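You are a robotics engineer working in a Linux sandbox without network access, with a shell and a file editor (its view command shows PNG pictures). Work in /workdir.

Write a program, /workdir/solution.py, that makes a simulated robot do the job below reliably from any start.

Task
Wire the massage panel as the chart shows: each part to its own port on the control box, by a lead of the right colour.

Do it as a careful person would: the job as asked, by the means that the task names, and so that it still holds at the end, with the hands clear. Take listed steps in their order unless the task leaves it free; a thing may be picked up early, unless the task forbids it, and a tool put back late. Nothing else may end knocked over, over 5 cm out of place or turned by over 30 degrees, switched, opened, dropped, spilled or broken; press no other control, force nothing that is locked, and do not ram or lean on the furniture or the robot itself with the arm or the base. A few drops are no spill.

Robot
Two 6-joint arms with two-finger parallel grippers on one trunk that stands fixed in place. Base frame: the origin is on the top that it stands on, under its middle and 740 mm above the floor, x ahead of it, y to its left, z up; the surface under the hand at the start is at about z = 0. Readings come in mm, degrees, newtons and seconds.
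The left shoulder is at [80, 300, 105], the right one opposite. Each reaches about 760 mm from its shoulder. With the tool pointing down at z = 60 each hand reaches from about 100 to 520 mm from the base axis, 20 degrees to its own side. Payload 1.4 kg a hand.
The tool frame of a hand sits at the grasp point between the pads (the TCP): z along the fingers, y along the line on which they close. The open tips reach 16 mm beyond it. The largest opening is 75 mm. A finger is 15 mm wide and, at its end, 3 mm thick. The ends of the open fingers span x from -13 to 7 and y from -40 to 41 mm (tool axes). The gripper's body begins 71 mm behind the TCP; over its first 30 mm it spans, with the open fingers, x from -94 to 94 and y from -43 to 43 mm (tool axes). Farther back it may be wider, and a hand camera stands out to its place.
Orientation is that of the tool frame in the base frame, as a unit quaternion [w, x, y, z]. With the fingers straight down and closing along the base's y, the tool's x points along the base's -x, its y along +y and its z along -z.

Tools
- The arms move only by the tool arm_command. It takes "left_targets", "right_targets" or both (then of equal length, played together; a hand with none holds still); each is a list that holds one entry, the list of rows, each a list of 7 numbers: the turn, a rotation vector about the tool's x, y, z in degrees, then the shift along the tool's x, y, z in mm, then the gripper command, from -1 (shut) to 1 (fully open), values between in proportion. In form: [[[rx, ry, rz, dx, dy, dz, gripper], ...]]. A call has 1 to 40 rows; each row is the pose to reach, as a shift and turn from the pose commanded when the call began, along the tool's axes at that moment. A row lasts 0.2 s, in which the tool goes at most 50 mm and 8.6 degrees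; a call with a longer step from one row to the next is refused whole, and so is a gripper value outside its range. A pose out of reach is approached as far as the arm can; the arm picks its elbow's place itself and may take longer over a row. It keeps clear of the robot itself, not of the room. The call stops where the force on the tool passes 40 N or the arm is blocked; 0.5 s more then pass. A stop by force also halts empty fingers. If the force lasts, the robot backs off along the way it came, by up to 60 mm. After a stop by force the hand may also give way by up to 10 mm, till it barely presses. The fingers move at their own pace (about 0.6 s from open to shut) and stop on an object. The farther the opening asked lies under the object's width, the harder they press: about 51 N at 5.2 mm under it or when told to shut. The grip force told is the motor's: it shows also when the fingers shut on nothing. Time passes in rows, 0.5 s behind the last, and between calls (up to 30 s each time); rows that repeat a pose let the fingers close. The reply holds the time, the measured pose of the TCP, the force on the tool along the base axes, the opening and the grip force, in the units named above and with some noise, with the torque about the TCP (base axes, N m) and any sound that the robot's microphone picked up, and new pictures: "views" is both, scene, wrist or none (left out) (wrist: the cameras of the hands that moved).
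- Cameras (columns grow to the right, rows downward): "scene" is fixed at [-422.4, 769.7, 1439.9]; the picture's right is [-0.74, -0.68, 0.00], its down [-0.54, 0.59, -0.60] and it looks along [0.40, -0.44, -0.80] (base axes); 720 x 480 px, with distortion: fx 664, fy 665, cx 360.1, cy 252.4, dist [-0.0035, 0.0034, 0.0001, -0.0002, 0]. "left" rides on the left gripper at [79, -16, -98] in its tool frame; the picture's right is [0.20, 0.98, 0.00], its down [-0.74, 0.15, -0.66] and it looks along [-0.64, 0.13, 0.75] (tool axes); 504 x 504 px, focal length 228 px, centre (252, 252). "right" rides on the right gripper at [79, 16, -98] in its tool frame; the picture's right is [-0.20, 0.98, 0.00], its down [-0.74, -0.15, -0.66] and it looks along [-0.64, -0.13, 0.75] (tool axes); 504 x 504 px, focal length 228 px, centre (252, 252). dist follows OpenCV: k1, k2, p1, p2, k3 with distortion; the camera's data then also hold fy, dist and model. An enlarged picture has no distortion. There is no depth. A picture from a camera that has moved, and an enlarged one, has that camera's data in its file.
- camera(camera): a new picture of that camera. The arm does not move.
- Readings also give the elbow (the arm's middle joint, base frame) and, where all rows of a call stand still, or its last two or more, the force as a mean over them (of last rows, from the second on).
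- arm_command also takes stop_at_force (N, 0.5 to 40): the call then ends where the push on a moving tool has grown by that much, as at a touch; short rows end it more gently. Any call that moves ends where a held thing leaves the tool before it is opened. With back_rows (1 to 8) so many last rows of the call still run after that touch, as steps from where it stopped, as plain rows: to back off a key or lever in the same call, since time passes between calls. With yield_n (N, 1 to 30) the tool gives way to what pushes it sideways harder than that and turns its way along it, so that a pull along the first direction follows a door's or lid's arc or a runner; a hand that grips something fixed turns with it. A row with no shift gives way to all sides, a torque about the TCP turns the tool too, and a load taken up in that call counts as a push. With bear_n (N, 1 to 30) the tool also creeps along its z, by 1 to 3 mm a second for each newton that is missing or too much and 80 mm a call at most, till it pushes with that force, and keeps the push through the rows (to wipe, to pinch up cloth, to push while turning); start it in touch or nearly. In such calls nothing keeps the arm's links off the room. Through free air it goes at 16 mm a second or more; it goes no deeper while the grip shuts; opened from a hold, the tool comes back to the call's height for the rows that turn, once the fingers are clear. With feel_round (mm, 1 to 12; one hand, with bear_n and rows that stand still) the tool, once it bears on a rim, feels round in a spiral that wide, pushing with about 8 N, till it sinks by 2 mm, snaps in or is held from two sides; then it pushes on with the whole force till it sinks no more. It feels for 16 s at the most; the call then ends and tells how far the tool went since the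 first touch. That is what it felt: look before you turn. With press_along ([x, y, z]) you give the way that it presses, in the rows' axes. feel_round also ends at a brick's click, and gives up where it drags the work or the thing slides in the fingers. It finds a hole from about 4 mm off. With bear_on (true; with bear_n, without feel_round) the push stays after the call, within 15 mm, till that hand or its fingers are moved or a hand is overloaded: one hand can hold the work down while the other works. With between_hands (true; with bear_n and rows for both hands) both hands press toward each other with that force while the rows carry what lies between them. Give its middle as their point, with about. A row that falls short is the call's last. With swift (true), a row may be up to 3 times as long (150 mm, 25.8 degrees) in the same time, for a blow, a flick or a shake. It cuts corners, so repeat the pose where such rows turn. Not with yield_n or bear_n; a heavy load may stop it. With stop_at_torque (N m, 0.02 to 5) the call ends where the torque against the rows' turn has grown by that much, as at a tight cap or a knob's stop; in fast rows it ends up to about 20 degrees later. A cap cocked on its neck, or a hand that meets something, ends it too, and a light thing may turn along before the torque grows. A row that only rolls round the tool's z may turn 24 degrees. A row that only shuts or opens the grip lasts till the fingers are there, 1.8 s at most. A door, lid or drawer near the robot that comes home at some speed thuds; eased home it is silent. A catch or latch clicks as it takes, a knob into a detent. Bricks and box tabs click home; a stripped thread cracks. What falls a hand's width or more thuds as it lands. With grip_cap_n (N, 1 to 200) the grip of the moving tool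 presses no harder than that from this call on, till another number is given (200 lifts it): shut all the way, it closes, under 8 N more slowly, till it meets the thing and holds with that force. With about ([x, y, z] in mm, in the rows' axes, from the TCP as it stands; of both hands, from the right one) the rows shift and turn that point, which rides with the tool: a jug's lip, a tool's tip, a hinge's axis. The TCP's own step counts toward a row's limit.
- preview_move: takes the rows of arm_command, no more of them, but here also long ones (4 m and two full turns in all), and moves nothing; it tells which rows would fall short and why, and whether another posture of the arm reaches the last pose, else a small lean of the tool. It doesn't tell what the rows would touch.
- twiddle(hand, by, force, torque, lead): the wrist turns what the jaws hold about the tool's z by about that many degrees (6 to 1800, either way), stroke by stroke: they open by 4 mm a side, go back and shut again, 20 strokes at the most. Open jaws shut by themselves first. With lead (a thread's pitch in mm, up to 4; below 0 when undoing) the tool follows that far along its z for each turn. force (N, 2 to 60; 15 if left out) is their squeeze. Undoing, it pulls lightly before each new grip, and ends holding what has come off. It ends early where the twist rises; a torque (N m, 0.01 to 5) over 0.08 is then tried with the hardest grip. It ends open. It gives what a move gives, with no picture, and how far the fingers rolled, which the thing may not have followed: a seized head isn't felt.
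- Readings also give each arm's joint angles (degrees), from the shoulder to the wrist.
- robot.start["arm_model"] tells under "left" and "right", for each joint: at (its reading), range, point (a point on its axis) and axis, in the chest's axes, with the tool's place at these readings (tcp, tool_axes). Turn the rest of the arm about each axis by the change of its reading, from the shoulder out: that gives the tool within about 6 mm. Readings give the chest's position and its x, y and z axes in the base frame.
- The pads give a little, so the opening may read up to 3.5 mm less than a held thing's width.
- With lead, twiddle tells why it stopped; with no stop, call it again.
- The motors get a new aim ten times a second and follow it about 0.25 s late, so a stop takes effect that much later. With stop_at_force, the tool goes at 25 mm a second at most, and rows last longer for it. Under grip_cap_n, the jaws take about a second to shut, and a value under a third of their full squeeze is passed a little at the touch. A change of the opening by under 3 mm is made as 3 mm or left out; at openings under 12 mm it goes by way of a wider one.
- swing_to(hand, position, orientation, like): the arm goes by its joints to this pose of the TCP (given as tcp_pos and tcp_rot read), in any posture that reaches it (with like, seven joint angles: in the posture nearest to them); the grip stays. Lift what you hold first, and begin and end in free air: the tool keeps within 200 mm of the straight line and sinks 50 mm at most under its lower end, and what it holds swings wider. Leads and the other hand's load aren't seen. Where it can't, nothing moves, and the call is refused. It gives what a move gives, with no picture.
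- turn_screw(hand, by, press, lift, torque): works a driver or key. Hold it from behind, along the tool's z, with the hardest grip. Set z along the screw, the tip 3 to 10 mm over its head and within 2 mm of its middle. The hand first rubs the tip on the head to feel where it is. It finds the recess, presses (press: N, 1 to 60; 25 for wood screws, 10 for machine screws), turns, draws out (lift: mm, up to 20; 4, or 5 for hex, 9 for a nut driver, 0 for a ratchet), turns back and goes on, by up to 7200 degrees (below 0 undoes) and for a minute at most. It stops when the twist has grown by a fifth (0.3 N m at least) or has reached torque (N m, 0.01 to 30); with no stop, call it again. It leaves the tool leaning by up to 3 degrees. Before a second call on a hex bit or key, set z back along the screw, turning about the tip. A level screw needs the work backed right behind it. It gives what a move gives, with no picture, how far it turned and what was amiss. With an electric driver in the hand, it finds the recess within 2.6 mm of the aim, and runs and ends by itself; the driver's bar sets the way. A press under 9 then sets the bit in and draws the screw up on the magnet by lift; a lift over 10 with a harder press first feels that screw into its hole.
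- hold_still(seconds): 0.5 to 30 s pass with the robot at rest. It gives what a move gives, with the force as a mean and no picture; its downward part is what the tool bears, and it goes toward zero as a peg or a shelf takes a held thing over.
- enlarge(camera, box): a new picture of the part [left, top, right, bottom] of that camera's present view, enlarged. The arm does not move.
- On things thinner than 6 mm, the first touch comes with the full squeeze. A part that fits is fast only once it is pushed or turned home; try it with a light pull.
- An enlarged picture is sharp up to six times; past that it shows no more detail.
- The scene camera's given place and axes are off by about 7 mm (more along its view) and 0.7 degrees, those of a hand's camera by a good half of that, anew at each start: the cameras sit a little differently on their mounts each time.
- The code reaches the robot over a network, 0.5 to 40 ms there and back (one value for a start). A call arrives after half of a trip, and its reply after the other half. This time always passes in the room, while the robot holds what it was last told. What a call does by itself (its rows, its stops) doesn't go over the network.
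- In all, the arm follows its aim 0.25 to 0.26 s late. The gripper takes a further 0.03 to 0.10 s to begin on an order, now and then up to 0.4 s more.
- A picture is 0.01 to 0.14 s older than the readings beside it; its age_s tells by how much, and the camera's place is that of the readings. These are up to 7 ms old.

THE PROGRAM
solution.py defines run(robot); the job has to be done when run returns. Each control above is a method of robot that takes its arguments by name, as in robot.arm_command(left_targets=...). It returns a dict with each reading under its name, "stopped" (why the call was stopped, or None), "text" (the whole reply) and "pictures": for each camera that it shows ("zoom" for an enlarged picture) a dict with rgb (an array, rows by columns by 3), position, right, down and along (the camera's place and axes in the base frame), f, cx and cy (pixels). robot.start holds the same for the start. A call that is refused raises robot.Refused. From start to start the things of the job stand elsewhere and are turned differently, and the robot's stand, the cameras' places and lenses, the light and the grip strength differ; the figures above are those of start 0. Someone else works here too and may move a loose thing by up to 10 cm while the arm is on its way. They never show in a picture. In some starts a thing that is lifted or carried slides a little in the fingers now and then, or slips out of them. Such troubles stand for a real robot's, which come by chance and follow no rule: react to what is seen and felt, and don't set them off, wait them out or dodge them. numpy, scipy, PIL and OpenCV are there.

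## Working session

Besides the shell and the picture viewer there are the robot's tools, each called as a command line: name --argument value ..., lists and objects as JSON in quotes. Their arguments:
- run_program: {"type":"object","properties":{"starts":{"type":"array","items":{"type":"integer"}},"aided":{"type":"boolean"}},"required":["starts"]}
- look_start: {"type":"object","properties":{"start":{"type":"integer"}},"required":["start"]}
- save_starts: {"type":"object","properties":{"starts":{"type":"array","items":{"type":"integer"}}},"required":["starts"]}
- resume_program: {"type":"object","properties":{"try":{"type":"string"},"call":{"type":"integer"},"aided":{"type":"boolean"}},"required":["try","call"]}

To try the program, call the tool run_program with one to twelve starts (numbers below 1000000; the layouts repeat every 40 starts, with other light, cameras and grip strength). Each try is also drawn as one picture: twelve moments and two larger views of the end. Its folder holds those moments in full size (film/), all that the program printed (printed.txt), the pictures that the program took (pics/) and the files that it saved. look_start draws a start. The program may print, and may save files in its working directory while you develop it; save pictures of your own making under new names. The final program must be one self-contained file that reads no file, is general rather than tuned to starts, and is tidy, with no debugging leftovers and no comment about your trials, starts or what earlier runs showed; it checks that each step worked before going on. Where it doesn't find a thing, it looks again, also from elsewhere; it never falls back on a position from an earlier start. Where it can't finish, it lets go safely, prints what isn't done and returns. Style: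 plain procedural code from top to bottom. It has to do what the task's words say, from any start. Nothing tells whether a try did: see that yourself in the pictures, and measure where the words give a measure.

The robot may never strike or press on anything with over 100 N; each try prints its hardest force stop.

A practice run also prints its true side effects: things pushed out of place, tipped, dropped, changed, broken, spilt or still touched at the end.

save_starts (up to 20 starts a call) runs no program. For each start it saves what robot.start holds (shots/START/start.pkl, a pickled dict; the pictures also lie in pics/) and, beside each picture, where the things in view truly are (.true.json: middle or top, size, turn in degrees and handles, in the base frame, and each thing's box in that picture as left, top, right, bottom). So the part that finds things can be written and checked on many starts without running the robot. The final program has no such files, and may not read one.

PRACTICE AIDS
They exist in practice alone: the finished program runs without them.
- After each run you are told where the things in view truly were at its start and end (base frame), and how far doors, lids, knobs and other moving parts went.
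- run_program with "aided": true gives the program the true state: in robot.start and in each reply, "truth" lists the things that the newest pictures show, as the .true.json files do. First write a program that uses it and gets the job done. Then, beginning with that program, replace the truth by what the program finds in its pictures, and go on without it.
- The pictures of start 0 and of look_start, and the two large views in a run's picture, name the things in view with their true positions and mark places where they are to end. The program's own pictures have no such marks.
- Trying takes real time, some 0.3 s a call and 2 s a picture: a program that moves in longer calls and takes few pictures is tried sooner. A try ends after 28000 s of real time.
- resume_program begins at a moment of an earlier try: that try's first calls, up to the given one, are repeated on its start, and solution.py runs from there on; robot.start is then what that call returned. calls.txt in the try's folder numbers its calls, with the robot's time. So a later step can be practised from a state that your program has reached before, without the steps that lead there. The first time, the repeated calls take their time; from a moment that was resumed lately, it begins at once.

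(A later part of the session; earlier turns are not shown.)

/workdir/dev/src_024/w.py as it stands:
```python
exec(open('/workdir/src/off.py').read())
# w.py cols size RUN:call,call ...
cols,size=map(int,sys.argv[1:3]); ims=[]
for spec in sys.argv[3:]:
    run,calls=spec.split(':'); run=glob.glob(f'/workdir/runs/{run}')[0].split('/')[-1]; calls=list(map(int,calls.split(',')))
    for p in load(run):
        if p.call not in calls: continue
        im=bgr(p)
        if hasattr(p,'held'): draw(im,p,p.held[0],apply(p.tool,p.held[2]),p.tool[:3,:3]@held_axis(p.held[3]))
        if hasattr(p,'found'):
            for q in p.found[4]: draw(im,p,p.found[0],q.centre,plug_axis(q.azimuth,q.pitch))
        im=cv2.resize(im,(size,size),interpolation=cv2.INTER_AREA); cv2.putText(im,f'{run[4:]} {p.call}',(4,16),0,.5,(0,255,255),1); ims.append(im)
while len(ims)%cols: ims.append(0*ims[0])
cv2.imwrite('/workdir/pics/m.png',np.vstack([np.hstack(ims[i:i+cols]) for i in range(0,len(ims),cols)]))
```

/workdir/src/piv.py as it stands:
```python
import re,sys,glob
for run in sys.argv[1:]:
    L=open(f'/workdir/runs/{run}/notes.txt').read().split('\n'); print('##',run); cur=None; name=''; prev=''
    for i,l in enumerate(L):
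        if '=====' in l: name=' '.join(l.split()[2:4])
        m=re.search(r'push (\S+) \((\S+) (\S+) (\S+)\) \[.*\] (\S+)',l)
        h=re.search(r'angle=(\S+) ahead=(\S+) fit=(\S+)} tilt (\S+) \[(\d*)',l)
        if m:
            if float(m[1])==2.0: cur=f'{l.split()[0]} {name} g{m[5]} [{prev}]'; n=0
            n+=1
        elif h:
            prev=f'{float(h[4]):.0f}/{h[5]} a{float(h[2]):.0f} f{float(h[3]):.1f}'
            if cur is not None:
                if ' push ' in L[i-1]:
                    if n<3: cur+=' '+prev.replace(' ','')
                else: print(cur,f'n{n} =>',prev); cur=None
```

```bash
cd /workdir/src; python3 piv.py 026_start1 026_start3 026_start4 026_start5 026_start6 026_start19 024_start14 | cut -c1-130
```

```text
## 026_start1
62 BATT 0 g4.5 [64/58 a6 f2.8] 15/30a3f2.5 11/20a2f2.4 n5 => 2/8 a-0 f2.7
118 BATT 1 g5.2 [70/ a6 f2.7] 15/a4f2.2 2/a2f2.2 n2 => 3/ a2 f2.7
162 HAND 0 g5.9 [62/59 a7 f2.8] 10/15a4f2.3 4/8a4f2.4 n3 => 2/5 a4 f2.6
241 HAND 1 g5.3 [53/ a7 f2.5] 7/a5f2.4 4/a5f2.4 n3 => 2/ a4 f2.7
285 M1 0 g5.2 [61/59 a8 f2.2] 15/19a6f2.0 8/10a6f2.1 n3 => 0/3 a5 f2.4
345 M1 1 g4.8 [59/59 a7 f2.4] 9/12a5f2.1 4/6a4f2.1 n3 => 0/2 a3 f2.4
388 M2 0 g5.3 [60/59 a7 f2.3] 20/51a5f1.7 20/52a5f1.6 n7 => 19/52 a5 f1.9
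427 M2 0 g6.3 [14/91 a-7 f1.2] 23/90a3f1.3 23/90a3f1.3 n5 => 3/90 a6 f1.1
456 M2 0 g6.3 [24/90 a3 f1.0] 22/90a3f1.3 26/90a4f1.2 n4 => 2/90 a6 f1.1
526 M2 0 g5.1 [58/58 a7 f2.4] 15/27a5f1.9 8/16a4f1.9 n5 => 4/10 a1 f2.2
615 M2 1 g4.7 [61/60 a7 f2.5] 9/13a5f2.1 5/8a4f1.9 n3 => 3/7 a3 f2.6
661 M3 0 g5.4 [68/69 a6 f2.3] 14/21a3f2.1 7/11a2f2.1 n3 => 1/3 a1 f2.3
## 026_start3
64 BATT 0 g5.8 [60/ a6 f2.6] 9/a4f2.5 0/a3f2.4 n2 => 1/ a3 f2.7
112 BATT 1 g6.5 [59/ a5 f2.9] 13/a4f2.3 4/a4f2.3 n3 => 2/ a3 f2.7
154 HAND 0 g6.2 [61/ a7 f2.8] 10/a5f2.4 4/a4f2.3 n3 => 2/ a4 f2.7
235 HAND 1 g6.3 [65/ a6 f2.7] 8/a4f2.3 2/a4f2.3 n2 => 4/ a4 f2.7
276 M1 0 g4.8 [62/60 a7 f2.3] 12/16a5f2.1 3/6a5f2.1 n3 => 1/4 a4 f2.4
326 M1 1 g6.4 [50/51 a6 f2.6] 9/10a5f2.1 3/4a5f2.1 n2 => 2/4 a4 f2.7
370 M2 0 g6.6 [61/59 a7 f2.3] 14/21a5f2.1 7/11a5f2.1 n3 => 2/5 a4 f2.4
448 M2 1 g5.9 [28/54 a7 f1.8] 12/22a4f2.1 9/18a4f2.1 n3 => 3/0 a0 f2.3
518 M2 1 g6.5 [39/44 a7 f2.6] 10/12a6f2.1 3/4a5f2.0 n3 => 0/3 a4 f2.7
560 M3 0 g6.0 [62/60 a7 f2.3] 12/18a5f2.1 6/10a4f2.1 n3 => 2/6 a4 f2.4
610 M3 1 g5.9 [60/54 a5 f2.5] 13/19a4f2.0 5/10a3f1.9 n3 => 3/7 a2 f2.3
655 HEAT 0 g5.7 [61/59 a7 f2.7] 12/24a5f1.1 14/19a10f1.2 n3 => 12/16 a5 f2.8
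705 HEAT 1 g6.1 [59/61 a5 f2.5] 7/8a5f2.3 2/3a5f2.3 n2 => 3/5 a5 f2.7
752 M4 0 g5.7 [63/59 a7 f2.3] 23/34a4f1.3 6/31a4f1.4 n3 => 14/34 a5 f2.0
872 M4 0 g6.0 [30/28 a7 f2.4] 13/12a7f2.0 5/5a7f2.1 n3 => 3/3 a7 f2.4
922 M4 1 g5.6 [67/62 a7 f2.5] 10/18a4f1.9 3/9a3f1.9 n3 => 4/10 a3 f2.2
## 026_start4
66 BATT 0 g5.9 [59/ a7 f2.6] 15/a5f2.5 0/a4f2.5 n2 => 1/ a3 f2.8
114 BATT 1 g4.5 [60/ a5 f2.9] 17/a3f2.3 2/a2f2.3 n2 => 5/ a2 f2.7
157 HAND 0 g5.5 [60/59 a7 f2.7] 13/18a6f2.3 6/10a5f2.4 n3 => 4/7 a5 f2.7
237 HAND 1 g4.9 [53/ a6 f2.5] 4/a6f2.3 0/a6f2.3 n2 => 2/ a6 f2.7
309 M1 0 g5.9 [59/59 a6 f2.2] 14/45a4f1.6 15/45a4f1.6 n7 => 17/51 a3 f1.8
346 M1 0 g4.3 [32/52 a4 f1.8] 10/68a1f1.4 10/68a1f1.4 n7 => 15/68 a5 f1.3
459 M1 0 g6.0 [24/43 a2 f1.5] 7/20a0f1.8 19/19a2f1.8 n3 => 76/79 a6 f2.1
487 M1 0 g4.4 [50/51 a6 f2.2] 18/25a6f2.0 11/15a5f2.1 n3 => 1/7 a3 f2.4
535 M1 1 g4.9 [52/50 a5 f2.1] 13/10a5f2.1 4/3a4f2.1 n3 => 1/2 a4 f2.8
581 M2 0 g5.1 [61/59 a7 f2.2] 20/32a5f1.9 14/20a5f2.0 n3 => 1/5 a3 f2.4
655 M2 1 g5.8 [64/58 a8 f2.6] 5/6a6f2.0 0/1a6f2.0 n2 => 2/3 a6 f2.7
697 M3 0 g6.9 [61/59 a6 f2.2] 16/55a4f1.4 16/56a4f1.6 n7 => 19/56 a4 f1.7
736 M3 0 g6.7 [44/76 a5 f1.2] 3/77a1f1.2 3/77a1f1.2 n3 => 1/77 a1 f1.6
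821 M3 0 g5.3 [60/59 a7 f2.2] 11/15a6f2.1 4/7a5f2.1 n3 => 1/4 a5 f2.4
866 M3 1 g6.3 [25/28 a8 f2.4] 16/22a7f2.0 13/18a7f2.0 n3 => 2/5 a7 f2.4
908 HEAT 0 g5.1 [60/59 a7 f2.2] 5/36a9f1.8 4/37a6f1.7 n2 => 14/38 a5 f2.4
938 HEAT 0 g7.1 [6/60 a4 f1.6] 18/65a3f1.7 19/65a3f1.7 n7 => 25/65 a3 f2.2
977 HEAT 0 g6.4 [2/78 a-1 f2.1] 1/78a-1f1.5 n1 => 0/78 a-1 f1.7
1045 HEAT 0 g5.9 [76/78 a7 f2.4] 12/80a-1f1.6 n1 => 13/81 a-1 f2.1
## 026_start5
64 BATT 0 g5.2 [63/ a5 f2.9] 13/a3f2.4 4/a2f2.4 n3 => 2/ a2 f2.7
114 BATT 1 g5.5 [62/ a7 f2.8] 16/a4f2.3 8/a4f2.2 n3 => 1/ a3 f2.8
160 HAND 0 g5.4 [62/ a8 f2.8] 8/a5f2.4 4/a5f2.4 n3 => 2/ a5 f2.7
240 HAND 1 g5.0 [50/ a2 f2.5] 9/a2f2.4 5/a1f2.3 n3 => 4/ a1 f2.5
284 M1 0 g6.0 [60/59 a8 f2.2] 16/21a6f2.0 12/16a6f2.0 n4 => 6/4 a3 f2.3
333 M1 1 g5.3 [67/64 a6 f2.3] 7/9a4f2.1 5/6a4f2.0 n3 => 2/3 a4 f2.4
375 M2 0 g5.6 [63/59 a6 f2.2] 24/39a5f1.9 24/39a5f1.9 n7 => 23/28 a3 f2.3
430 M2 0 g5.6 [24/28 a3 f2.3] 13/19a3f2.0 10/15a2f2.0 n4 => 4/8 a1 f2.4
506 M2 0 g5.5 [71/73 a6 f1.9] 14/24a3f1.9 10/15a2f1.9 n3 => 2/9 a0 f2.4
576 M2 1 g4.6 [62/55 a6 f2.5] 13/16a4f2.1 5/12a3f2.0 n3 => 4/9 a2 f2.6
622 M3 0 g4.9 [59/59 a6 f2.2] 10/47a4f1.6 7/48a3f1.5 n7 => 20/54 a3 f1.7
663 M3 0 g7.2 [19/71 a5 f1.5] 10/74a-0f1.9 8/74a-0f1.4 n2 => 8/74 a0 f1.3
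784 M3 0 g7.2 [80/78 a7 f2.3] 7/78a8f1.4 7/78a8f1.5 n3 => 14/78 a5 f1.8
## 026_start6
64 BATT 0 g6.1 [61/ a6 f2.7] 13/a4f2.4 5/a4f2.4 n3 => 1/ a3 f2.7
116 BATT 1 g4.8 [58/ a6 f2.8] 17/a4f2.4 7/a3f2.3 n3 => 2/ a1 f2.8
166 HAND 0 g5.6 [63/ a8 f2.7] 10/a6f2.4 3/a6f2.4 n3 => 2/ a6 f2.7
245 HAND 1 g5.9 [51/ a4 f2.2] 5/a3f2.3 3/a3f2.3 n2 => 4/ a3 f2.8
298 M1 0 g7.2 [60/60 a8 f2.3] 21/58a6f1.4 21/58a6f1.5 n7 => 23/58 a6 f1.6
338 M1 0 g6.7 [23/93 a-7 f0.8] 8/92a-7f1.1 2/92a-7f1.0 n3 => 7/92 a9 f0.9
416 M1 0 g6.1 [55/58 a8 f2.4] 15/56a6f1.4 8/57a5f1.4 n7 => 14/57 a6 f1.5
468 M1 0 g6.9 [41/57 a8 f1.9] 15/55a6f1.4 14/56a6f1.4 n7 => 20/56 a6 f1.5
508 M1 0 g7.0 [2/87 a2 f0.8] 10/87a3f1.1 10/87a3f1.1 n3 => 2/87 a9 f0.8
538 M1 0 g7.0 [2/87 a2 f0.8] 12/87a9f0.8 7/86a9f0.9 n3 => 0/86 a8 f0.8
590 M1 0 g7.3 [28/29 a8 f2.2] 17/24a7f1.9 15/17a7f1.9 n4 => 2/2 a7 f2.1
641 M1 1 g5.4 [39/49 a6 f2.7] 19/25a5f2.2 7/10a4f2.1 n3 => 2/5 a3 f2.7
685 M2 0 g7.1 [58/59 a7 f2.4] 20/58a5f1.4 20/59a5f1.5 n7 => 29/59 a6 f1.7
791 M2 0 g7.5 [85/83 a13 f2.3] 2/82a7f1.3 1/82a7f1.3 n2 => 4/82 a7 f1.1
## 026_start19
48 BATT 0 g5.2 [69/ a7 f2.6] 12/a4f2.1 0/a3f2.3 n2 => 1/ a3 f2.6
95 BATT 1 g4.7 [60/ a7 f2.6] 9/a4f2.4 5/a4f2.2 n3 => 3/ a3 f2.6
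139 HAND 0 g5.2 [62/ a7 f2.7] 9/a5f2.4 3/a5f2.4 n3 => 2/ a4 f2.7
214 HAND 1 g5.4 [49/ a6 f2.3] 6/a5f2.3 2/a5f2.3 n2 => 3/ a5 f2.7
253 M1 0 g5.2 [60/59 a7 f2.2] 15/17a6f2.1 4/6a5f2.2 n3 => 1/4 a4 f2.5
301 M1 1 g4.8 [40/49 a8 f2.1] 8/6a8f2.0 2/1a7f1.9 n2 => 5/4 a7 f2.4
342 M2 0 g5.2 [56/58 a7 f2.2] 14/16a5f2.1 5/7a5f2.1 n3 => 1/4 a4 f2.4
418 M2 1 g5.6 [52/52 a6 f2.6] 10/12a4f2.0 7/6a4f1.9 n3 => 1/2 a3 f2.7
461 M3 0 g5.5 [61/59 a7 f2.2] 14/16a5f2.1 5/8a4f2.1 n3 => 4/7 a4 f2.4
506 M3 1 g5.8 [49/52 a4 f2.3] 12/13a3f1.9 5/5a2f1.8 n4 => 1/2 a1 f2.2
549 HEAT 0 g5.5 [61/59 a7 f2.7] 2/18a8f1.5 n1 => 14/19 a6 f2.6
594 HEAT 1 g6.0 [55/56 a7 f2.4] 10/9a6f2.3 2/2a6f2.3 n3 => 1/2 a6 f2.7
## 024_start14
66 BATT 0 g5.6 [61/ a7 f2.7] 15/a5f2.4 6/a4f2.3 n3 => 0/ a3 f2.8
112 BATT 1 g6.4 [49/ a5 f1.8] 15/a2f2.3 2/a1f2.2 n2 => 6/ a1 f2.5
153 HAND 0 g5.1 [62/ a6 f2.7] 12/a4f2.4 3/a3f2.3 n3 => 4/ a2 f2.6
201 HAND 1 g6.0 [56/ a5 f2.7] 11/a3f2.4 8/a3f2.4 n4 => 3/ a2 f2.5
245 M1 0 g5.2 [62/59 a7 f2.3] 17/23a6f2.0 12/17a6f2.0 n3 => 1/2 a4 f2.3
292 M1 1 g5.6 [60/59 a7 f2.3] 9/14a5f2.1 3/6a4f2.0 n2 => 4/7 a4 f2.4
334 M2 0 g5.7 [60/59 a7 f2.3] 18/29a5f1.9 17/26a5f2.0 n5 => 7/3 a-2 f2.2
390 M2 1 g2.6 [60/56 a5 f2.6] 14/9a7f1.9 n1 => 10/9 a7 f2.7
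431 M3 0 g5.5 [61/59 a7 f2.2] 14/20a5f2.0 6/8a4f2.1 n3 => 0/2 a4 f2.4
480 M3 1 g4.6 [58/60 a3 f2.3] 16/23a3f1.7 15/16a3f1.8 n3 => 2/3 a0 f2.2
521 HEAT 0 g4.5 [61/59 a7 f2.7] 7/25a5f0.7 n1 => 57/60 a7 f2.3
552 HEAT 0 g4.5 [25/27 a7 f2.7] 12/16a6f2.4 9/12a6f2.4 n4 => 3/6 a4 f2.8
602 HEAT 1 g5.7 [59/56 a7 f2.6] 5/7a5f2.4 4/6a5f2.3 n3 => 4/7 a5 f2.8
650 M4 0 g5.4 [61/59 a9 f2.3] 14/18a6f2.0 6/10a6f2.0 n3 => 0/3 a5 f2.3
699 M4 1 g4.2 [63/59 a5 f2.4] 14/22a3f2.0 10/16a3f2.0 n4 => 0/6 a-1 f2.1
```

```bash
cd /workdir/runs; grep -h " feel " 023*/notes.txt 024*/notes.txt 026*/notes.txt | wc -l;  grep " feel " 023*/notes.txt 024*/notes.txt 026*/notes.txt | grep -v snap | cut -c1-100; for r in 024* 026*; do echo -n "$r: "; grep " feel " $r/notes.txt | grep snap | sed 's/.*feel ([^ ]* [^ ]* \([^)]*\)).*/\1/' | tr '\n' ' '; echo; done;  for r in 026*; do echo -n "$r: "; grep " gap " $r/notes.txt | awk '{print $NF}' | sort -n | sed -n '3p'; done
```

```text
175
023_start3/notes.txt:90   feel (-0.2 1.2 -5.7) [0.10 0.40 5.8] [the left tool went since the first t
023_start3/notes.txt:100   feel (-0.8 0.3 -4.9) [1.6 -0.20 8.6] [the left tool went since the first 
026_start0/notes.txt:221   feel (2.7 8.1 -22.4) [-5.9 8.4 13.9] [stops so far: 1, the hardest at 40 
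026_start0/notes.txt:234   feel (2.4 12.6 -22.2) [-7.2 6.5 13.5] [stops so far: 1, the hardest at 40
026_start0/notes.txt:245   feel (1.4 8.9 -23.3) [-6.8 4.3 14.8] [stops so far: 1, the hardest at 40 
026_start0/notes.txt:256   feel (1.3 10.7 -22.4) [-6.0 5.4 16.2] [stops so far: 1, the hardest at 40
026_start1/notes.txt:419   feel (5.8 -18.2 -19.4) [-5.6 5.0 23.0] [stops so far: 1, the hardest at 4
026_start1/notes.txt:481   feel (-1.7 -4.4 -28.0) [-3.8 3.7 25.8] [stops so far: 1, the hardest at 4
026_start1/notes.txt:493   feel (0.2 -2.6 -26.4) [-2.6 2.2 25.6] [stops so far: 1, the hardest at 40
026_start2/notes.txt:225   feel (-3.1 0.4 -5.6) [-1.9 -7.4 26.1] []
026_start2/notes.txt:249   feel (-1.8 0.8 -4.5) [-2.6 -6.3 24.7] []
026_start2/notes.txt:266   feel (-2.4 1.6 -5.1) [-3.0 -5.7 25.5] []
026_start2/notes.txt:281   feel (-2.1 -0.1 -4.1) [-1.9 -7.0 25.5] []
026_start2/notes.txt:342   feel (3.2 5.3 -25.1) [0.80 3.4 23.4] []
026_start2/notes.txt:353   feel (-0.7 0.5 -11.2) [0.20 4.5 25.3] []
026_start2/notes.txt:364   feel (3.0 -1.6 -29.9) [0.20 4.8 22.8] []
026_start2/notes.txt:376   feel (3.6 -0.5 -29.5) [0.50 4.4 24.1] []
026_start2/notes.txt:428   feel (3.8 0.7 -25.1) [1.5 2.7 23.0] []
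026_start2/notes.txt:440   feel (3.8 -0.8 -31.2) [1.6 2.9 22.9] []
026_start2/notes.txt:451   feel (4.1 -0.3 -32.1) [0.60 1.8 22.2] []
026_start2/notes.txt:462   feel (4.7 -1.4 -33.0) [1.20 3.0 22.0] []
026_start2/notes.txt:563   feel (-0.3 -4.0 -9.2) [-5.4 -6.9 25.1] []
026_start2/notes.txt:589   feel (5.2 4.4 -33.5) [1.10 -0.10 19.9] []
026_start2/notes.txt:601   feel (4.1 0.2 -34.3) [0.30 2.0 22.9] []
026_start2/notes.txt:705   feel (3.1 0.8 -30.3) [0.70 1.9 23.6] []
026_start2/notes.txt:716   feel (2.5 -1.6 -32.0) [1.9 3.2 23.6] []
026_start2/notes.txt:728   feel (-1.2 2.9 -9.3) [0.00 4.9 24.7] []
026_start2/notes.txt:740   feel (3.6 -2.1 -31.5) [0.90 3.5 23.2] []
026_start3/notes.txt:785   feel (1.1 -8.3 -6.9) [-4.4 7.2 23.6] [stops so far: 3, the hardest at 47 
026_start3/notes.txt:802   feel (6.7 -11.9 -16.7) [-2.6 2.9 23.3] [stops so far: 3, the hardest at 4
026_start3/notes.txt:813   feel (2.6 -7.1 -15.9) [-3.9 3.8 25.9] [stops so far: 3, the hardest at 47
026_start3/notes.txt:824   feel (4.7 -9.5 -26.4) [-3.3 4.2 24.7] [stops so far: 3, the hardest at 47
026_start4/notes.txt:253   feel (0.1 -1.0 -16.5) [-2.5 3.8 26.8] [stops so far: 1, the hardest at 43
026_start4/notes.txt:273   feel (2.9 4.8 -12.9) [-5.6 3.9 26.4] [stops so far: 1, the hardest at 43 
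026_start4/notes.txt:338   feel (1.2 11.1 -7.3) [-3.6 -5.7 27.8] [stops so far: 1, the hardest at 43
026_start4/notes.txt:377   feel (3.0 11.6 -24.4) [-2.5 -3.4 22.3] [stops so far: 1, the hardest at 4
026_start4/notes.txt:388   feel (0.4 8.8 -26.8) [-1.30 0.20 24.7] [stops so far: 1, the hardest at 4
026_start4/notes.txt:399   feel (0.2 8.3 -26.7) [0.50 -1.00 25.9] [stops so far: 1, the hardest at 4
026_start4/notes.txt:728   feel (-1.2 23.4 -22.6) [-2.8 -6.0 19.9] [stops so far: 2, the hardest at 
026_start4/notes.txt:759   feel (0.2 12.7 -29.6) [-2.8 -2.5 25.0] [stops so far: 2, the hardest at 5
026_start4/notes.txt:770   feel (0.9 12.4 -29.8) [-3.0 -2.8 24.3] [stops so far: 2, the hardest at 5
026_start4/notes.txt:782   feel (-1.0 12.2 -18.0) [-2.0 -2.9 25.2] [stops so far: 2, the hardest at 
026_start4/notes.txt:930   feel (1.4 -9.3 -11.9) [-3.0 4.4 20.0] [stops so far: 2, the hardest at 51
026_start4/notes.txt:969   feel (0.2 -10.3 -36.9) [-3.7 6.9 19.5] [stops so far: 2, the hardest at 5
026_start4/notes.txt:997   feel (-0.8 -2.1 -21.2) [-2.9 2.4 25.9] [stops so far: 2, the hardest at 5
026_start4/notes.txt:1009   feel (0.1 -2.9 -22.2) [-1.6 1.8 25.4] [stops so far: 2, the hardest at 5
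026_start4/notes.txt:1063   feel (-0.1 -1.3 -33.6) [0.10 -2.8 21.8] [stops so far: 2, the hardest at
026_start4/notes.txt:1074   feel (0.6 -3.4 -30.0) [-0.70 -0.90 25.1] [stops so far: 2, the hardest a
026_start4/notes.txt:1085   feel (0.1 -1.6 -30.3) [0.10 -2.4 23.2] [stops so far: 2, the hardest at 
026_start4/notes.txt:1096   feel (-1.4 -1.2 -29.3) [-0.90 0.30 23.3] [stops so far: 2, the hardest a
026_start5/notes.txt:533   feel (-8.2 0.3 0.4) [-4.0 -2.9 24.9] []
026_start5/notes.txt:655   feel (-0.7 11.1 -11.6) [-2.4 -5.4 21.5] []
026_start5/notes.txt:686   feel (3.1 -5.7 -17.1) [-0.70 -2.6 22.9] []
026_start5/notes.txt:814   feel (-0.1 -5.7 0.3) [-0.50 3.0 25.6] []
026_start6/notes.txt:261   feel (0.1 -1.0 -15.7) [-4.9 3.3 25.6] []
026_start6/notes.txt:330   feel (1.0 20.5 -16.7) [-0.60 -0.90 20.7] []
026_start6/notes.txt:362   feel (-12.4 6.2 -29.0) [-0.30 -0.70 23.6] []
026_start6/notes.txt:373   feel (-11.2 6.2 -27.9) [-0.40 0.10 24.2] []
026_start6/notes.txt:385   feel (-10.9 3.5 -27.3) [-0.20 1.10 23.0] []
026_start6/notes.txt:500   feel (-0.1 18.1 -14.4) [-0.40 0.10 17.9] []
026_start6/notes.txt:530   feel (-10.7 7.5 -28.8) [-0.10 0.20 24.0] []
026_start6/notes.txt:559   feel (-10.6 6.8 -26.8) [0.20 0.20 25.0] []
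026_start6/notes.txt:813   feel (-5.1 -5.7 -27.9) [-2.2 2.5 24.6] [stops so far: 1, the hardest at 4
026_start6/notes.txt:824   feel (-7.5 -1.7 -29.2) [-2.5 0.20 25.0] [stops so far: 1, the hardest at 
026_start6/notes.txt:835   feel (-6.4 -1.1 -29.2) [-1.20 0.20 24.9] [stops so far: 1, the hardest at
026_start6/notes.txt:848   feel (-7.7 -1.7 -29.0) [-0.50 0.30 23.6] [stops so far: 1, the hardest at
024_start14: -11.1 -12.4 -15.6 -16.0 -11.7 -13.9 -8.2 -14.3 -12.2 -11.5 -12.4 -15.9 -12.0 -10.7 
024_start19: -11.6 -11.6 -16.5 
024_start2: -11.9 
024_start3: -12.7 -10.3 -15.8 -18.1 -13.3 -15.6 -13.0 
026_start0: -9.4 -13.0 -16.1 
026_start1: -9.6 -12.7 -16.2 -16.5 -15.8 -13.5 -13.6 -9.9 -10.3 -13.8 -11.8 
026_start19: -11.0 -11.2 -15.7 -16.0 -18.2 -12.2 -13.0 -11.8 -12.0 -11.5 -12.1 -9.2 -13.2 -14.0 
026_start2: -12.1 -13.1 -17.3 
026_start3: -11.6 -12.2 -15.9 -16.4 -17.1 -12.9 -15.0 -13.0 -13.5 -14.2 -14.7 -12.0 -13.8 -14.7 -16.2 -14.5 -13.1 
026_start4: -13.0 -13.8 -17.0 -16.6 -21.0 -10.9 -15.1 -12.6 -11.9 -14.5 -12.6 -13.6 
026_start5: -12.3 -13.4 -16.6 -17.0 -17.7 -10.7 -14.1 -13.6 -9.7 -13.3 
026_start6: -12.5 -10.3 -17.7 -16.8 -18.5 -13.7 -13.2 
026_start0: 51.4
026_start1: 51.7
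026_start19: 52.9
026_start2: 54.9
026_start3: 57.6
026_start4: 53.6
026_start5: 53.8
026_start6: 54.9
```

```bash
cd /workdir/runs; awk '$1>=243 && $1<=292' 026_start4/notes.txt | grep -v ring | cut -c1-150; echo;  awk '$1>=250 && $1<=281' 026_start6/notes.txt | grep -v ring | cut -c1-150; sed -n '252,256p' 026_start4/calls.txt | cut -c1-250; cd ../src; python3 w.py 4 400 026_start4:247-258 026_start6:255-266
```

```text
243   held {angle=19.5 ahead=6.4 fit=2.7} tilt 2.1 []
243  fitting {cost=0.00 azimuth=152.2 tilt=21.5}
247   held {angle=19.5 ahead=6.4 fit=2.7} tilt 2.1 []
249   hop 0 aim (6.6 -3.5 -4.5) tip (7.1 -3.2 -2.1) miss (-6.2 2.4) [-1.8 1.8 14.3]
252   hop 1 aim (0.4 -1.1 -6.6) tip (0.7 -1.3 -6.5) miss (5.3 -1.8) [1.20 0.10 3.8]
253   feel (0.1 -1.0 -16.5) [-2.5 3.8 26.8] [stops so far: 1, the hardest at 43 N]
255   held {angle=18.3 ahead=6.2 fit=2.8} tilt 3.7 []
255  fitting {cost=0.00 azimuth=152.2 tilt=20.3}
260   held {angle=19.5 ahead=6.4 fit=2.8} tilt 0.9 []
262   hop 0 aim (6.6 -3.5 -4.5) tip (2.2 3.2 -4.0) miss (9.0 -2.4) [-4.3 2.5 -10.7]
265   hop 1 aim (15.7 -5.9 -8.5) tip (42.2 -18.5 6.3) miss (-49.1 26.6) [0.40 0.50 0.90]
269   hop 2 aim (-23.6 15.4 -8.5) tip (2.4 2.7 0.6) miss (-2.5 3.1) [-0.40 -0.40 0.50]
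272   hop 3 aim (-25.6 17.9 -8.5) tip (1.5 4.6 -0.8) miss (-0.8 0.1) [-0.10 1.20 0.70]
273   feel (2.9 4.8 -12.9) [-5.6 3.9 26.4] [stops so far: 1, the hardest at 43 N]
275   held {angle=20.1 ahead=6.2 fit=2.6} tilt 6.8 []
275  fitting {cost=0.00 azimuth=152.2 tilt=22.1}
278   held {angle=22.5 ahead=6.4 fit=2.6} tilt 0.7 []
280   hop 0 aim (6.6 -3.5 -4.5) tip (6.2 -2.6 -1.8) miss (-4.9 7.0) [-1.00 1.20 10.7]
283   hop 1 aim (1.7 3.5 -6.3) tip (1.9 4.5 -5.8) miss (4.3 -1.3) [0.50 -0.60 3.2]
284 [heard: snap]
284   feel (0.0 5.5 -21.0) [-4.0 3.2 26.7] [heard: snap stops so far: 1, the hardest at 43 N]
291 check 8 []
291 ===== M1 0 t 429.0
291 plans [[left {azimuth=-110 tilt=17 cost=81.4 spot=(-10.0 263.0 15.0)}] [right {azimuth=-90 tilt=17 cost=90.1 spot=(-10.0 263.0 15.0)}]]

251   held {angle=21.0 ahead=3.4 fit=2.8} tilt 3.7 []
251  fitting {cost=0.00 azimuth=152.2 tilt=23.0}
255   held {angle=20.2 ahead=3.4 fit=2.8} tilt 2.6 []
257   hop 0 aim (6.6 -3.5 -4.5) tip (5.2 -1.8 -1.9) miss (-4.8 0.9) [-0.70 1.5 12.3]
260   hop 1 aim (1.8 -2.6 -6.4) tip (0.9 -1.1 -6.5) miss (5.4 -1.8) [0.10 -0.10 3.7]
261   feel (0.1 -1.0 -15.7) [-4.9 3.3 25.6] []
263   held {angle=19.6 ahead=3.0 fit=2.9} tilt 3.7 []
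263  fitting {cost=0.00 azimuth=152.2 tilt=21.6}
268   held {angle=21.6 ahead=3.4 fit=2.8} tilt 0.6 []
270   hop 0 aim (6.6 -3.5 -4.5) tip (7.8 -1.2 -1.7) miss (-15.4 0.6) [-0.80 -0.40 9.1]
273   hop 1 aim (-8.8 -2.9 -6.2) tip (-7.5 -0.7 -5.5) miss (4.3 -1.1) [-0.50 0.30 5.1]
274 [heard: snap]
274   feel (-8.7 -0.6 -18.5) [-4.3 3.4 27.6] [heard: snap]
281 check 8 []
281 ===== M1 0 t 412.3
281 plans [[left {azimuth=-100 tilt=17 cost=76.4 spot=(-10.0 263.0 15.0)}] [right {azimuth=-100 tilt=29 cost=190.6 spot=(-10.0 263.0 15.0)}]]
252 380.4 s enlarge
253 382.5 s arm_command
254 384.1 s arm_command
255 384.1 s enlarge
256 386.3 s arm_command
```

View /workdir/pics/m.png

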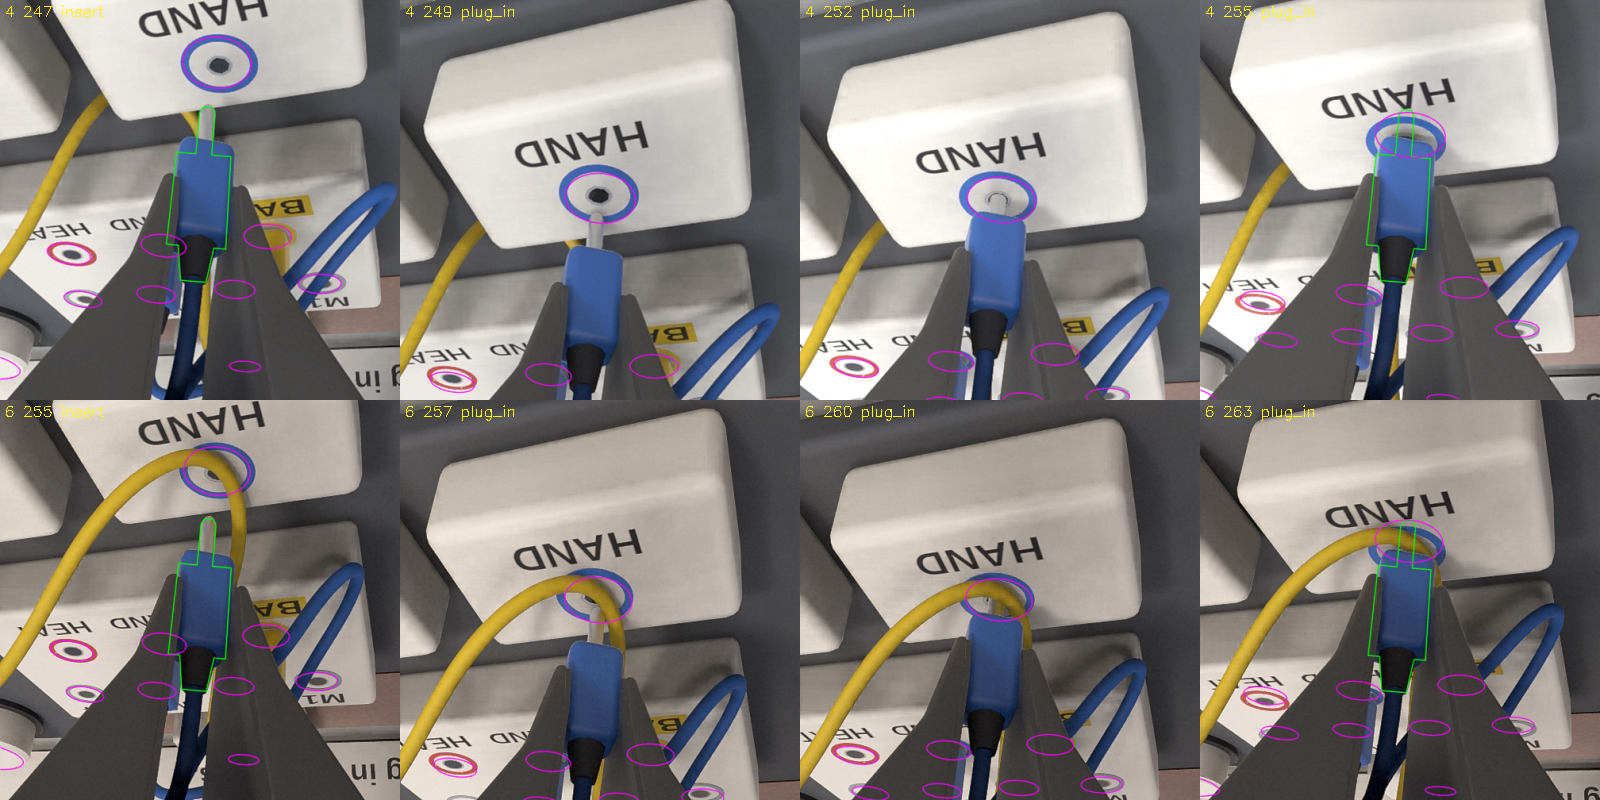

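```bash
cd /workdir/runs; for r in 024* 026*; do echo -n "$r: "; awk '/=====/{n=$3} / plans /{l=($0~/left/)?"L":""; r=($0~/right/)?"R":""; printf "%s:%s%s ",n,l,r}' $r/notes.txt | tr ' ' '\n' | uniq | tr '\n' ' '; echo; done; cat ../src/lay.py | head -40; grep -h " look " 026_start19/notes.txt | cut -c1-200 | tail -22 | head -16
```

```text
024_start14: BATT:LR HAND:LR M1:LR M2:LR M3:LR HEAT:LR M4:LR 
024_start19: BATT:L HAND:L 
024_start2: BATT:LR 
024_start3: BATT:LR HAND:LR M1:LR M2:LR 
026_start0: BATT:LR HAND:LR 
026_start1: BATT:LR HAND:LR M1:LR M2:LR M3:LR 
026_start19: BATT:L HAND:L M1:L M2:L M3:L HEAT:L M4:L 
026_start2: BATT:LR HAND:LR 
026_start3: BATT:LR HAND:LR M1:LR M2:LR M3:LR HEAT:LR M4:LR 
026_start4: BATT:LR HAND:LR M1:LR M2:LR M3:LR HEAT:LR 
026_start5: BATT:LR HAND:LR M1:LR M2:LR M3:LR 
026_start6: BATT:LR HAND:LR M1:LR M2:LR 
exec(open('/workdir/src/off.py').read())
import json,re
def layout(s):
    T={}
    for f in glob.glob(f'/workdir/shots/{s}/pics/*.true.json'):
        d=json.load(open(f)); d=d if isinstance(d,list) else d.get('things',d)
        for t in d:
            c=t.get('centre') or t.get('middle')
            if 'plug' in t['name'] or 'lead' in t['name']: T[(t['name'].split()[0],t['name'].split()[1],c[0],c[1])]=t
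    L=[k for k in T if k[1]=='lead']; g=[k for k in L if k[0]=='grey' and k[2] in(356,391)]
    ref=[k for k in g if any(abs(abs(k[3]-j[3])-440)<2 for j in g)] or g
    cy={253:33,288:68,218:-3,606:386}[[int(k[3]) for k in g if int(k[3]) in(253,288,218,606)][0]]; cx=416 if cy in(68,-3) else 381
    P=[k for k in T if k[1]=='plug']; out=[]
    for l in L:
        ps=[p for p in P if p[0]==l[0] and abs(span(p[2:],l[2:])-144)<4]
        best=None
        for p in ps:
            q=2*np.array(l[2:])-p[2:]
            e=min([span(q,r[2:]) for r in P if r[0]==l[0]]+[6])
            if best is None or e<best[0]: best=(e,np.array(p[2:],float),q)
        if best: out.append((l[0],[SimpleNamespace(centre=np.r_[a-[cx,cy],6],azimuth=azimuth_of(a-b)%360,pitch=0) for a,b in(best[1:],best[:0:-1])]))
    return (cx,cy),out
def fakejob(c):
    arms=[SimpleNamespace(name=n,side=s,error=np.r_[np.zeros(6),-c[0],-c[1],np.zeros(7)]) for n,s in(('left',1),('right',-1))]
    return SimpleNamespace(arms=[a for a in arms if span(base_of(a),(0,0))<600],seated={})
if __name__=='__main__':
    import time
    for c in ((381,33),(416,68),(416,-3),(381,386)):
        job=fakejob(c); print('PANEL',c)
        for name,(col,port,sock) in WIRING.items():
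            t0=time.time(); lead=SimpleNamespace(port=port,socket=sock); P=[p for p in (plan_first_end(job,a,lead) for a in job.arms) if p]
            W=[plan_wall(job,w.arm,w.tilt,np.array([-180,260*w.arm.side,40]),180) for w in P]; print('      ',[(w[0][:2].round().tolist(),w[1]) for w in W]); job.seated[port]=1; p=min(P,key=lambda p:p.cost); q=plan_second_end(job,SimpleNamespace(centre=p.spot+10*UP,azimuth=90*np.sign(p.spot[1]),pitch=40),port,sock); job.seated[sock]=1
            print('  ',name,[(w.arm.name[0],int(w.spot[1]),w.azimuth,w.tilt,int(w.cost)) for w in P],'then',q.arm.name[0],q.wall[0][:2].round(),q.wall[1],round(q.azimuth),q.tilt,'%.1fs'%(time.time()-t0))
1039  look left (-170.0 116.0 6.0) []
1055  look left (60.0 -330.0 6.0) []
1062  look left (60.0 330.0 6.0) []
1064  look left (60.0 -110.0 6.0) [{centre=(78.4 -146.2 42.7) azimuth=184.7 pitch=-6.4 fit=0.62}]
1066  look left (60.0 110.0 6.0) [{centre=(82.5 150.0 41.5) azimuth=213.7 pitch=2.5 fit=0.55}]
1069  look left (-280.0 -330.0 6.0) []
1087  look left (-280.0 330.0 6.0) []
1097  look left (-280.0 -110.0 6.0) []
1110  look left (-280.0 110.0 6.0) []
1131  look left (-302.5 -136.0 6.0) []
1138  look left (-170.0 -290.0 6.0) []
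1141  look left (-170.0 290.0 6.0) []
1144  look left (-170.0 -116.0 6.0) []
1146  look left (-170.0 116.0 6.0) []
1149  look left (60.0 -330.0 6.0) []
1152  look left (60.0 330.0 6.0) []
```

```bash
cd /workdir/runs; grep -h " free {" 024*/notes.txt 026*/notes.txt | sed 's/.*free {centre=\(([^)]*)\) azimuth=\([^ ]*\) pitch=\([^ ]*\) fit=\([^}]*\)}.*/\1 \2 p\3 f\4/' | sort -t f -k2 | awk '{printf "%s; ", $0} NR%4==0{print ""}'; echo; grep -c "pop" 024*/notes.txt 026*/notes.txt | tr '\n' ' '; grep -h heard 026*/notes.txt | grep -v feel | sed 's/^[0-9]* //' | sort | uniq -c; cd ../src; sed -i 's/ROLLP/45/' pk*.py 2>/dev/null; grep -n "fit_held_plug\|see_held" *.py | grep -v "^p[34]" | cut -c1-120
```

```text
(-22.0 275.4 12.8) 93.6 p32.6 f0.76; (-7.7 246.7 14.8) 99.2 p43.9 f0.77; (-75.7 -192.6 17.0) 271.7 p48.4 f0.77; (-23.8 280.0 5.3) 105.1 p0.39 f0.81; 
(-18.4 213.0 6.1) 107.7 p1.49 f0.82; (-24.0 276.0 5.2) 103.6 p0.30 f0.82; (-25.2 209.8 16.7) 108.5 p45.6 f0.82; (-27.3 -190.5 16.7) 211.5 p45.2 f0.82; 
(-31.9 -264.7 5.7) 239.4 p-6.0 f0.82; (-5.3 204.6 14.5) 97.6 p38.9 f0.82; (-21.5 -179.5 15.9) 239.1 p-4.2 f0.84; (-25.3 -206.8 14.5) 256.8 p37.7 f0.84; 
(-54.3 251.6 5.6) 73.9 p1.8 f0.84; (-7.3 -246.1 6.2) 237.8 p-2.3 f0.84; (-17.9 264.3 5.8) 115.2 p0.17 f0.85; (12.7 -203.5 5.9) 246.2 p-2.3 f0.85; 
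(5.5 -202.2 5.1) 242.6 p-0.74 f0.85; (-12.1 259.0 13.1) 92.5 p32.0 f0.86; (-18.3 203.2 5.9) 105.9 p0.70 f0.86; (-2.3 -184.7 6.8) 236.8 p3.4 f0.86; 
(-34.9 -201.3 16.1) 234.7 p44.3 f0.86; (-44.3 -202.8 13.4) 298.3 p33.6 f0.86; (-13.6 -201.7 6.0) 237.6 p-1.7 f0.88; (-15.7 -200.9 5.2) 240.1 p-2.5 f0.89; 
(-45.3 -164.8 18.5) 299.2 p17.2 f0.91; (-40.9 -203.5 5.8) 272.6 p-0.46 f0.92; (-15.0 244.2 6.2) 106.0 p0.80 f0.94; (-16.0 244.6 6.3) 101.3 p1.5 f0.95; 
(-27.2 -200.2 8.3) 272.5 p16.4 f0.95; (-20.5 -201.0 6.2) 246.5 p1.8 f0.96; (-28.1 -200.8 5.9) 249.6 p0.52 f0.97; (-23.3 -252.6 8.5) 277.9 p18.9 f0.98; 
(-33.0 -200.6 5.7) 277.6 p-0.00 f0.98; (-32.9 -199.7 5.5) 277.6 p0.01 f0.99; (-12.5 207.8 5.9) 91.3 p0.56 f1.00; (-29.9 -200.9 5.8) 269.8 p0.23 f1.00; 
(-34.7 -198.9 6.0) 269.7 p0.35 f1.00; (2.0 207.4 12.5) 91.8 p30.7 f1.00; (3.7 207.9 14.0) 102.9 p35.7 f1.02; (-11.7 207.4 12.7) 98.8 p32.0 f1.03; 
(-16.9 -169.4 16.0) 224.9 p-0.93 f1.03; (-2.7 206.2 7.5) 103.0 p15.6 f1.03; (-36.3 -166.2 21.8) 316.4 p27.8 f1.03; (-7.7 205.0 10.8) 91.0 p24.1 f1.03; 
(3.4 206.5 11.1) 90.6 p25.4 f1.03; (-2.8 208.1 12.5) 95.0 p30.7 f1.04; (-41.8 -165.1 22.1) 312.8 p28.3 f1.04; (-43.7 -167.2 21.9) 311.6 p28.1 f1.04; 
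(2.9 -163.7 16.2) 237.1 p-1.13 f1.04; (5.1 -161.5 16.2) 238.7 p-1.17 f1.04; (-16.0 208.6 6.7) 89.0 p2.0 f1.05; (2.8 204.8 6.5) 106.5 p2.8 f1.05; 
(-19.6 202.9 5.8) 78.5 p0.03 f1.07; (3.0 205.6 6.2) 107.3 p1.23 f1.07; (-11.3 207.8 5.9) 99.9 p-0.52 f1.08; (-6.5 -225.4 5.8) 245.6 p-0.61 f1.08; 
(14.3 207.1 6.0) 108.7 p1.02 f1.08; (15.8 204.3 7.0) 107.9 p4.6 f1.08; (-27.5 -170.1 27.0) 257.8 p48.9 f1.09; (-8.1 204.9 5.9) 106.8 p0.29 f1.09; 

024_start14/notes.txt:0 024_start19/notes.txt:0 024_start2/notes.txt:0 024_start3/notes.txt:0 026_start0/notes.txt:3 026_start1/notes.txt:5 026_start19/notes.txt:2 026_start2/notes.txt:1 026_start3/notes.txt:3 026_start4/notes.txt:2 026_start5/notes.txt:2 026_start6/notes.txt:1       1 [heard: pop, thud]
     18 [heard: pop]
     77 [heard: snap]
dbg.py:36:_sh=fit_held_plug
dbg.py:37:def fit_held_plug(arm,picture,colour,angle,*a):
hf.py:2:src=open('/workdir/src/p3.py').read(); i=src.index('def fit_held_plug'); j=src.index('def holding')
hf.py:4:exec(body.replace('def fit_held_plug','def held_map'))
x2.py:6:    h=see_held_plug(L,'red',held.angle,8) if held else None
```

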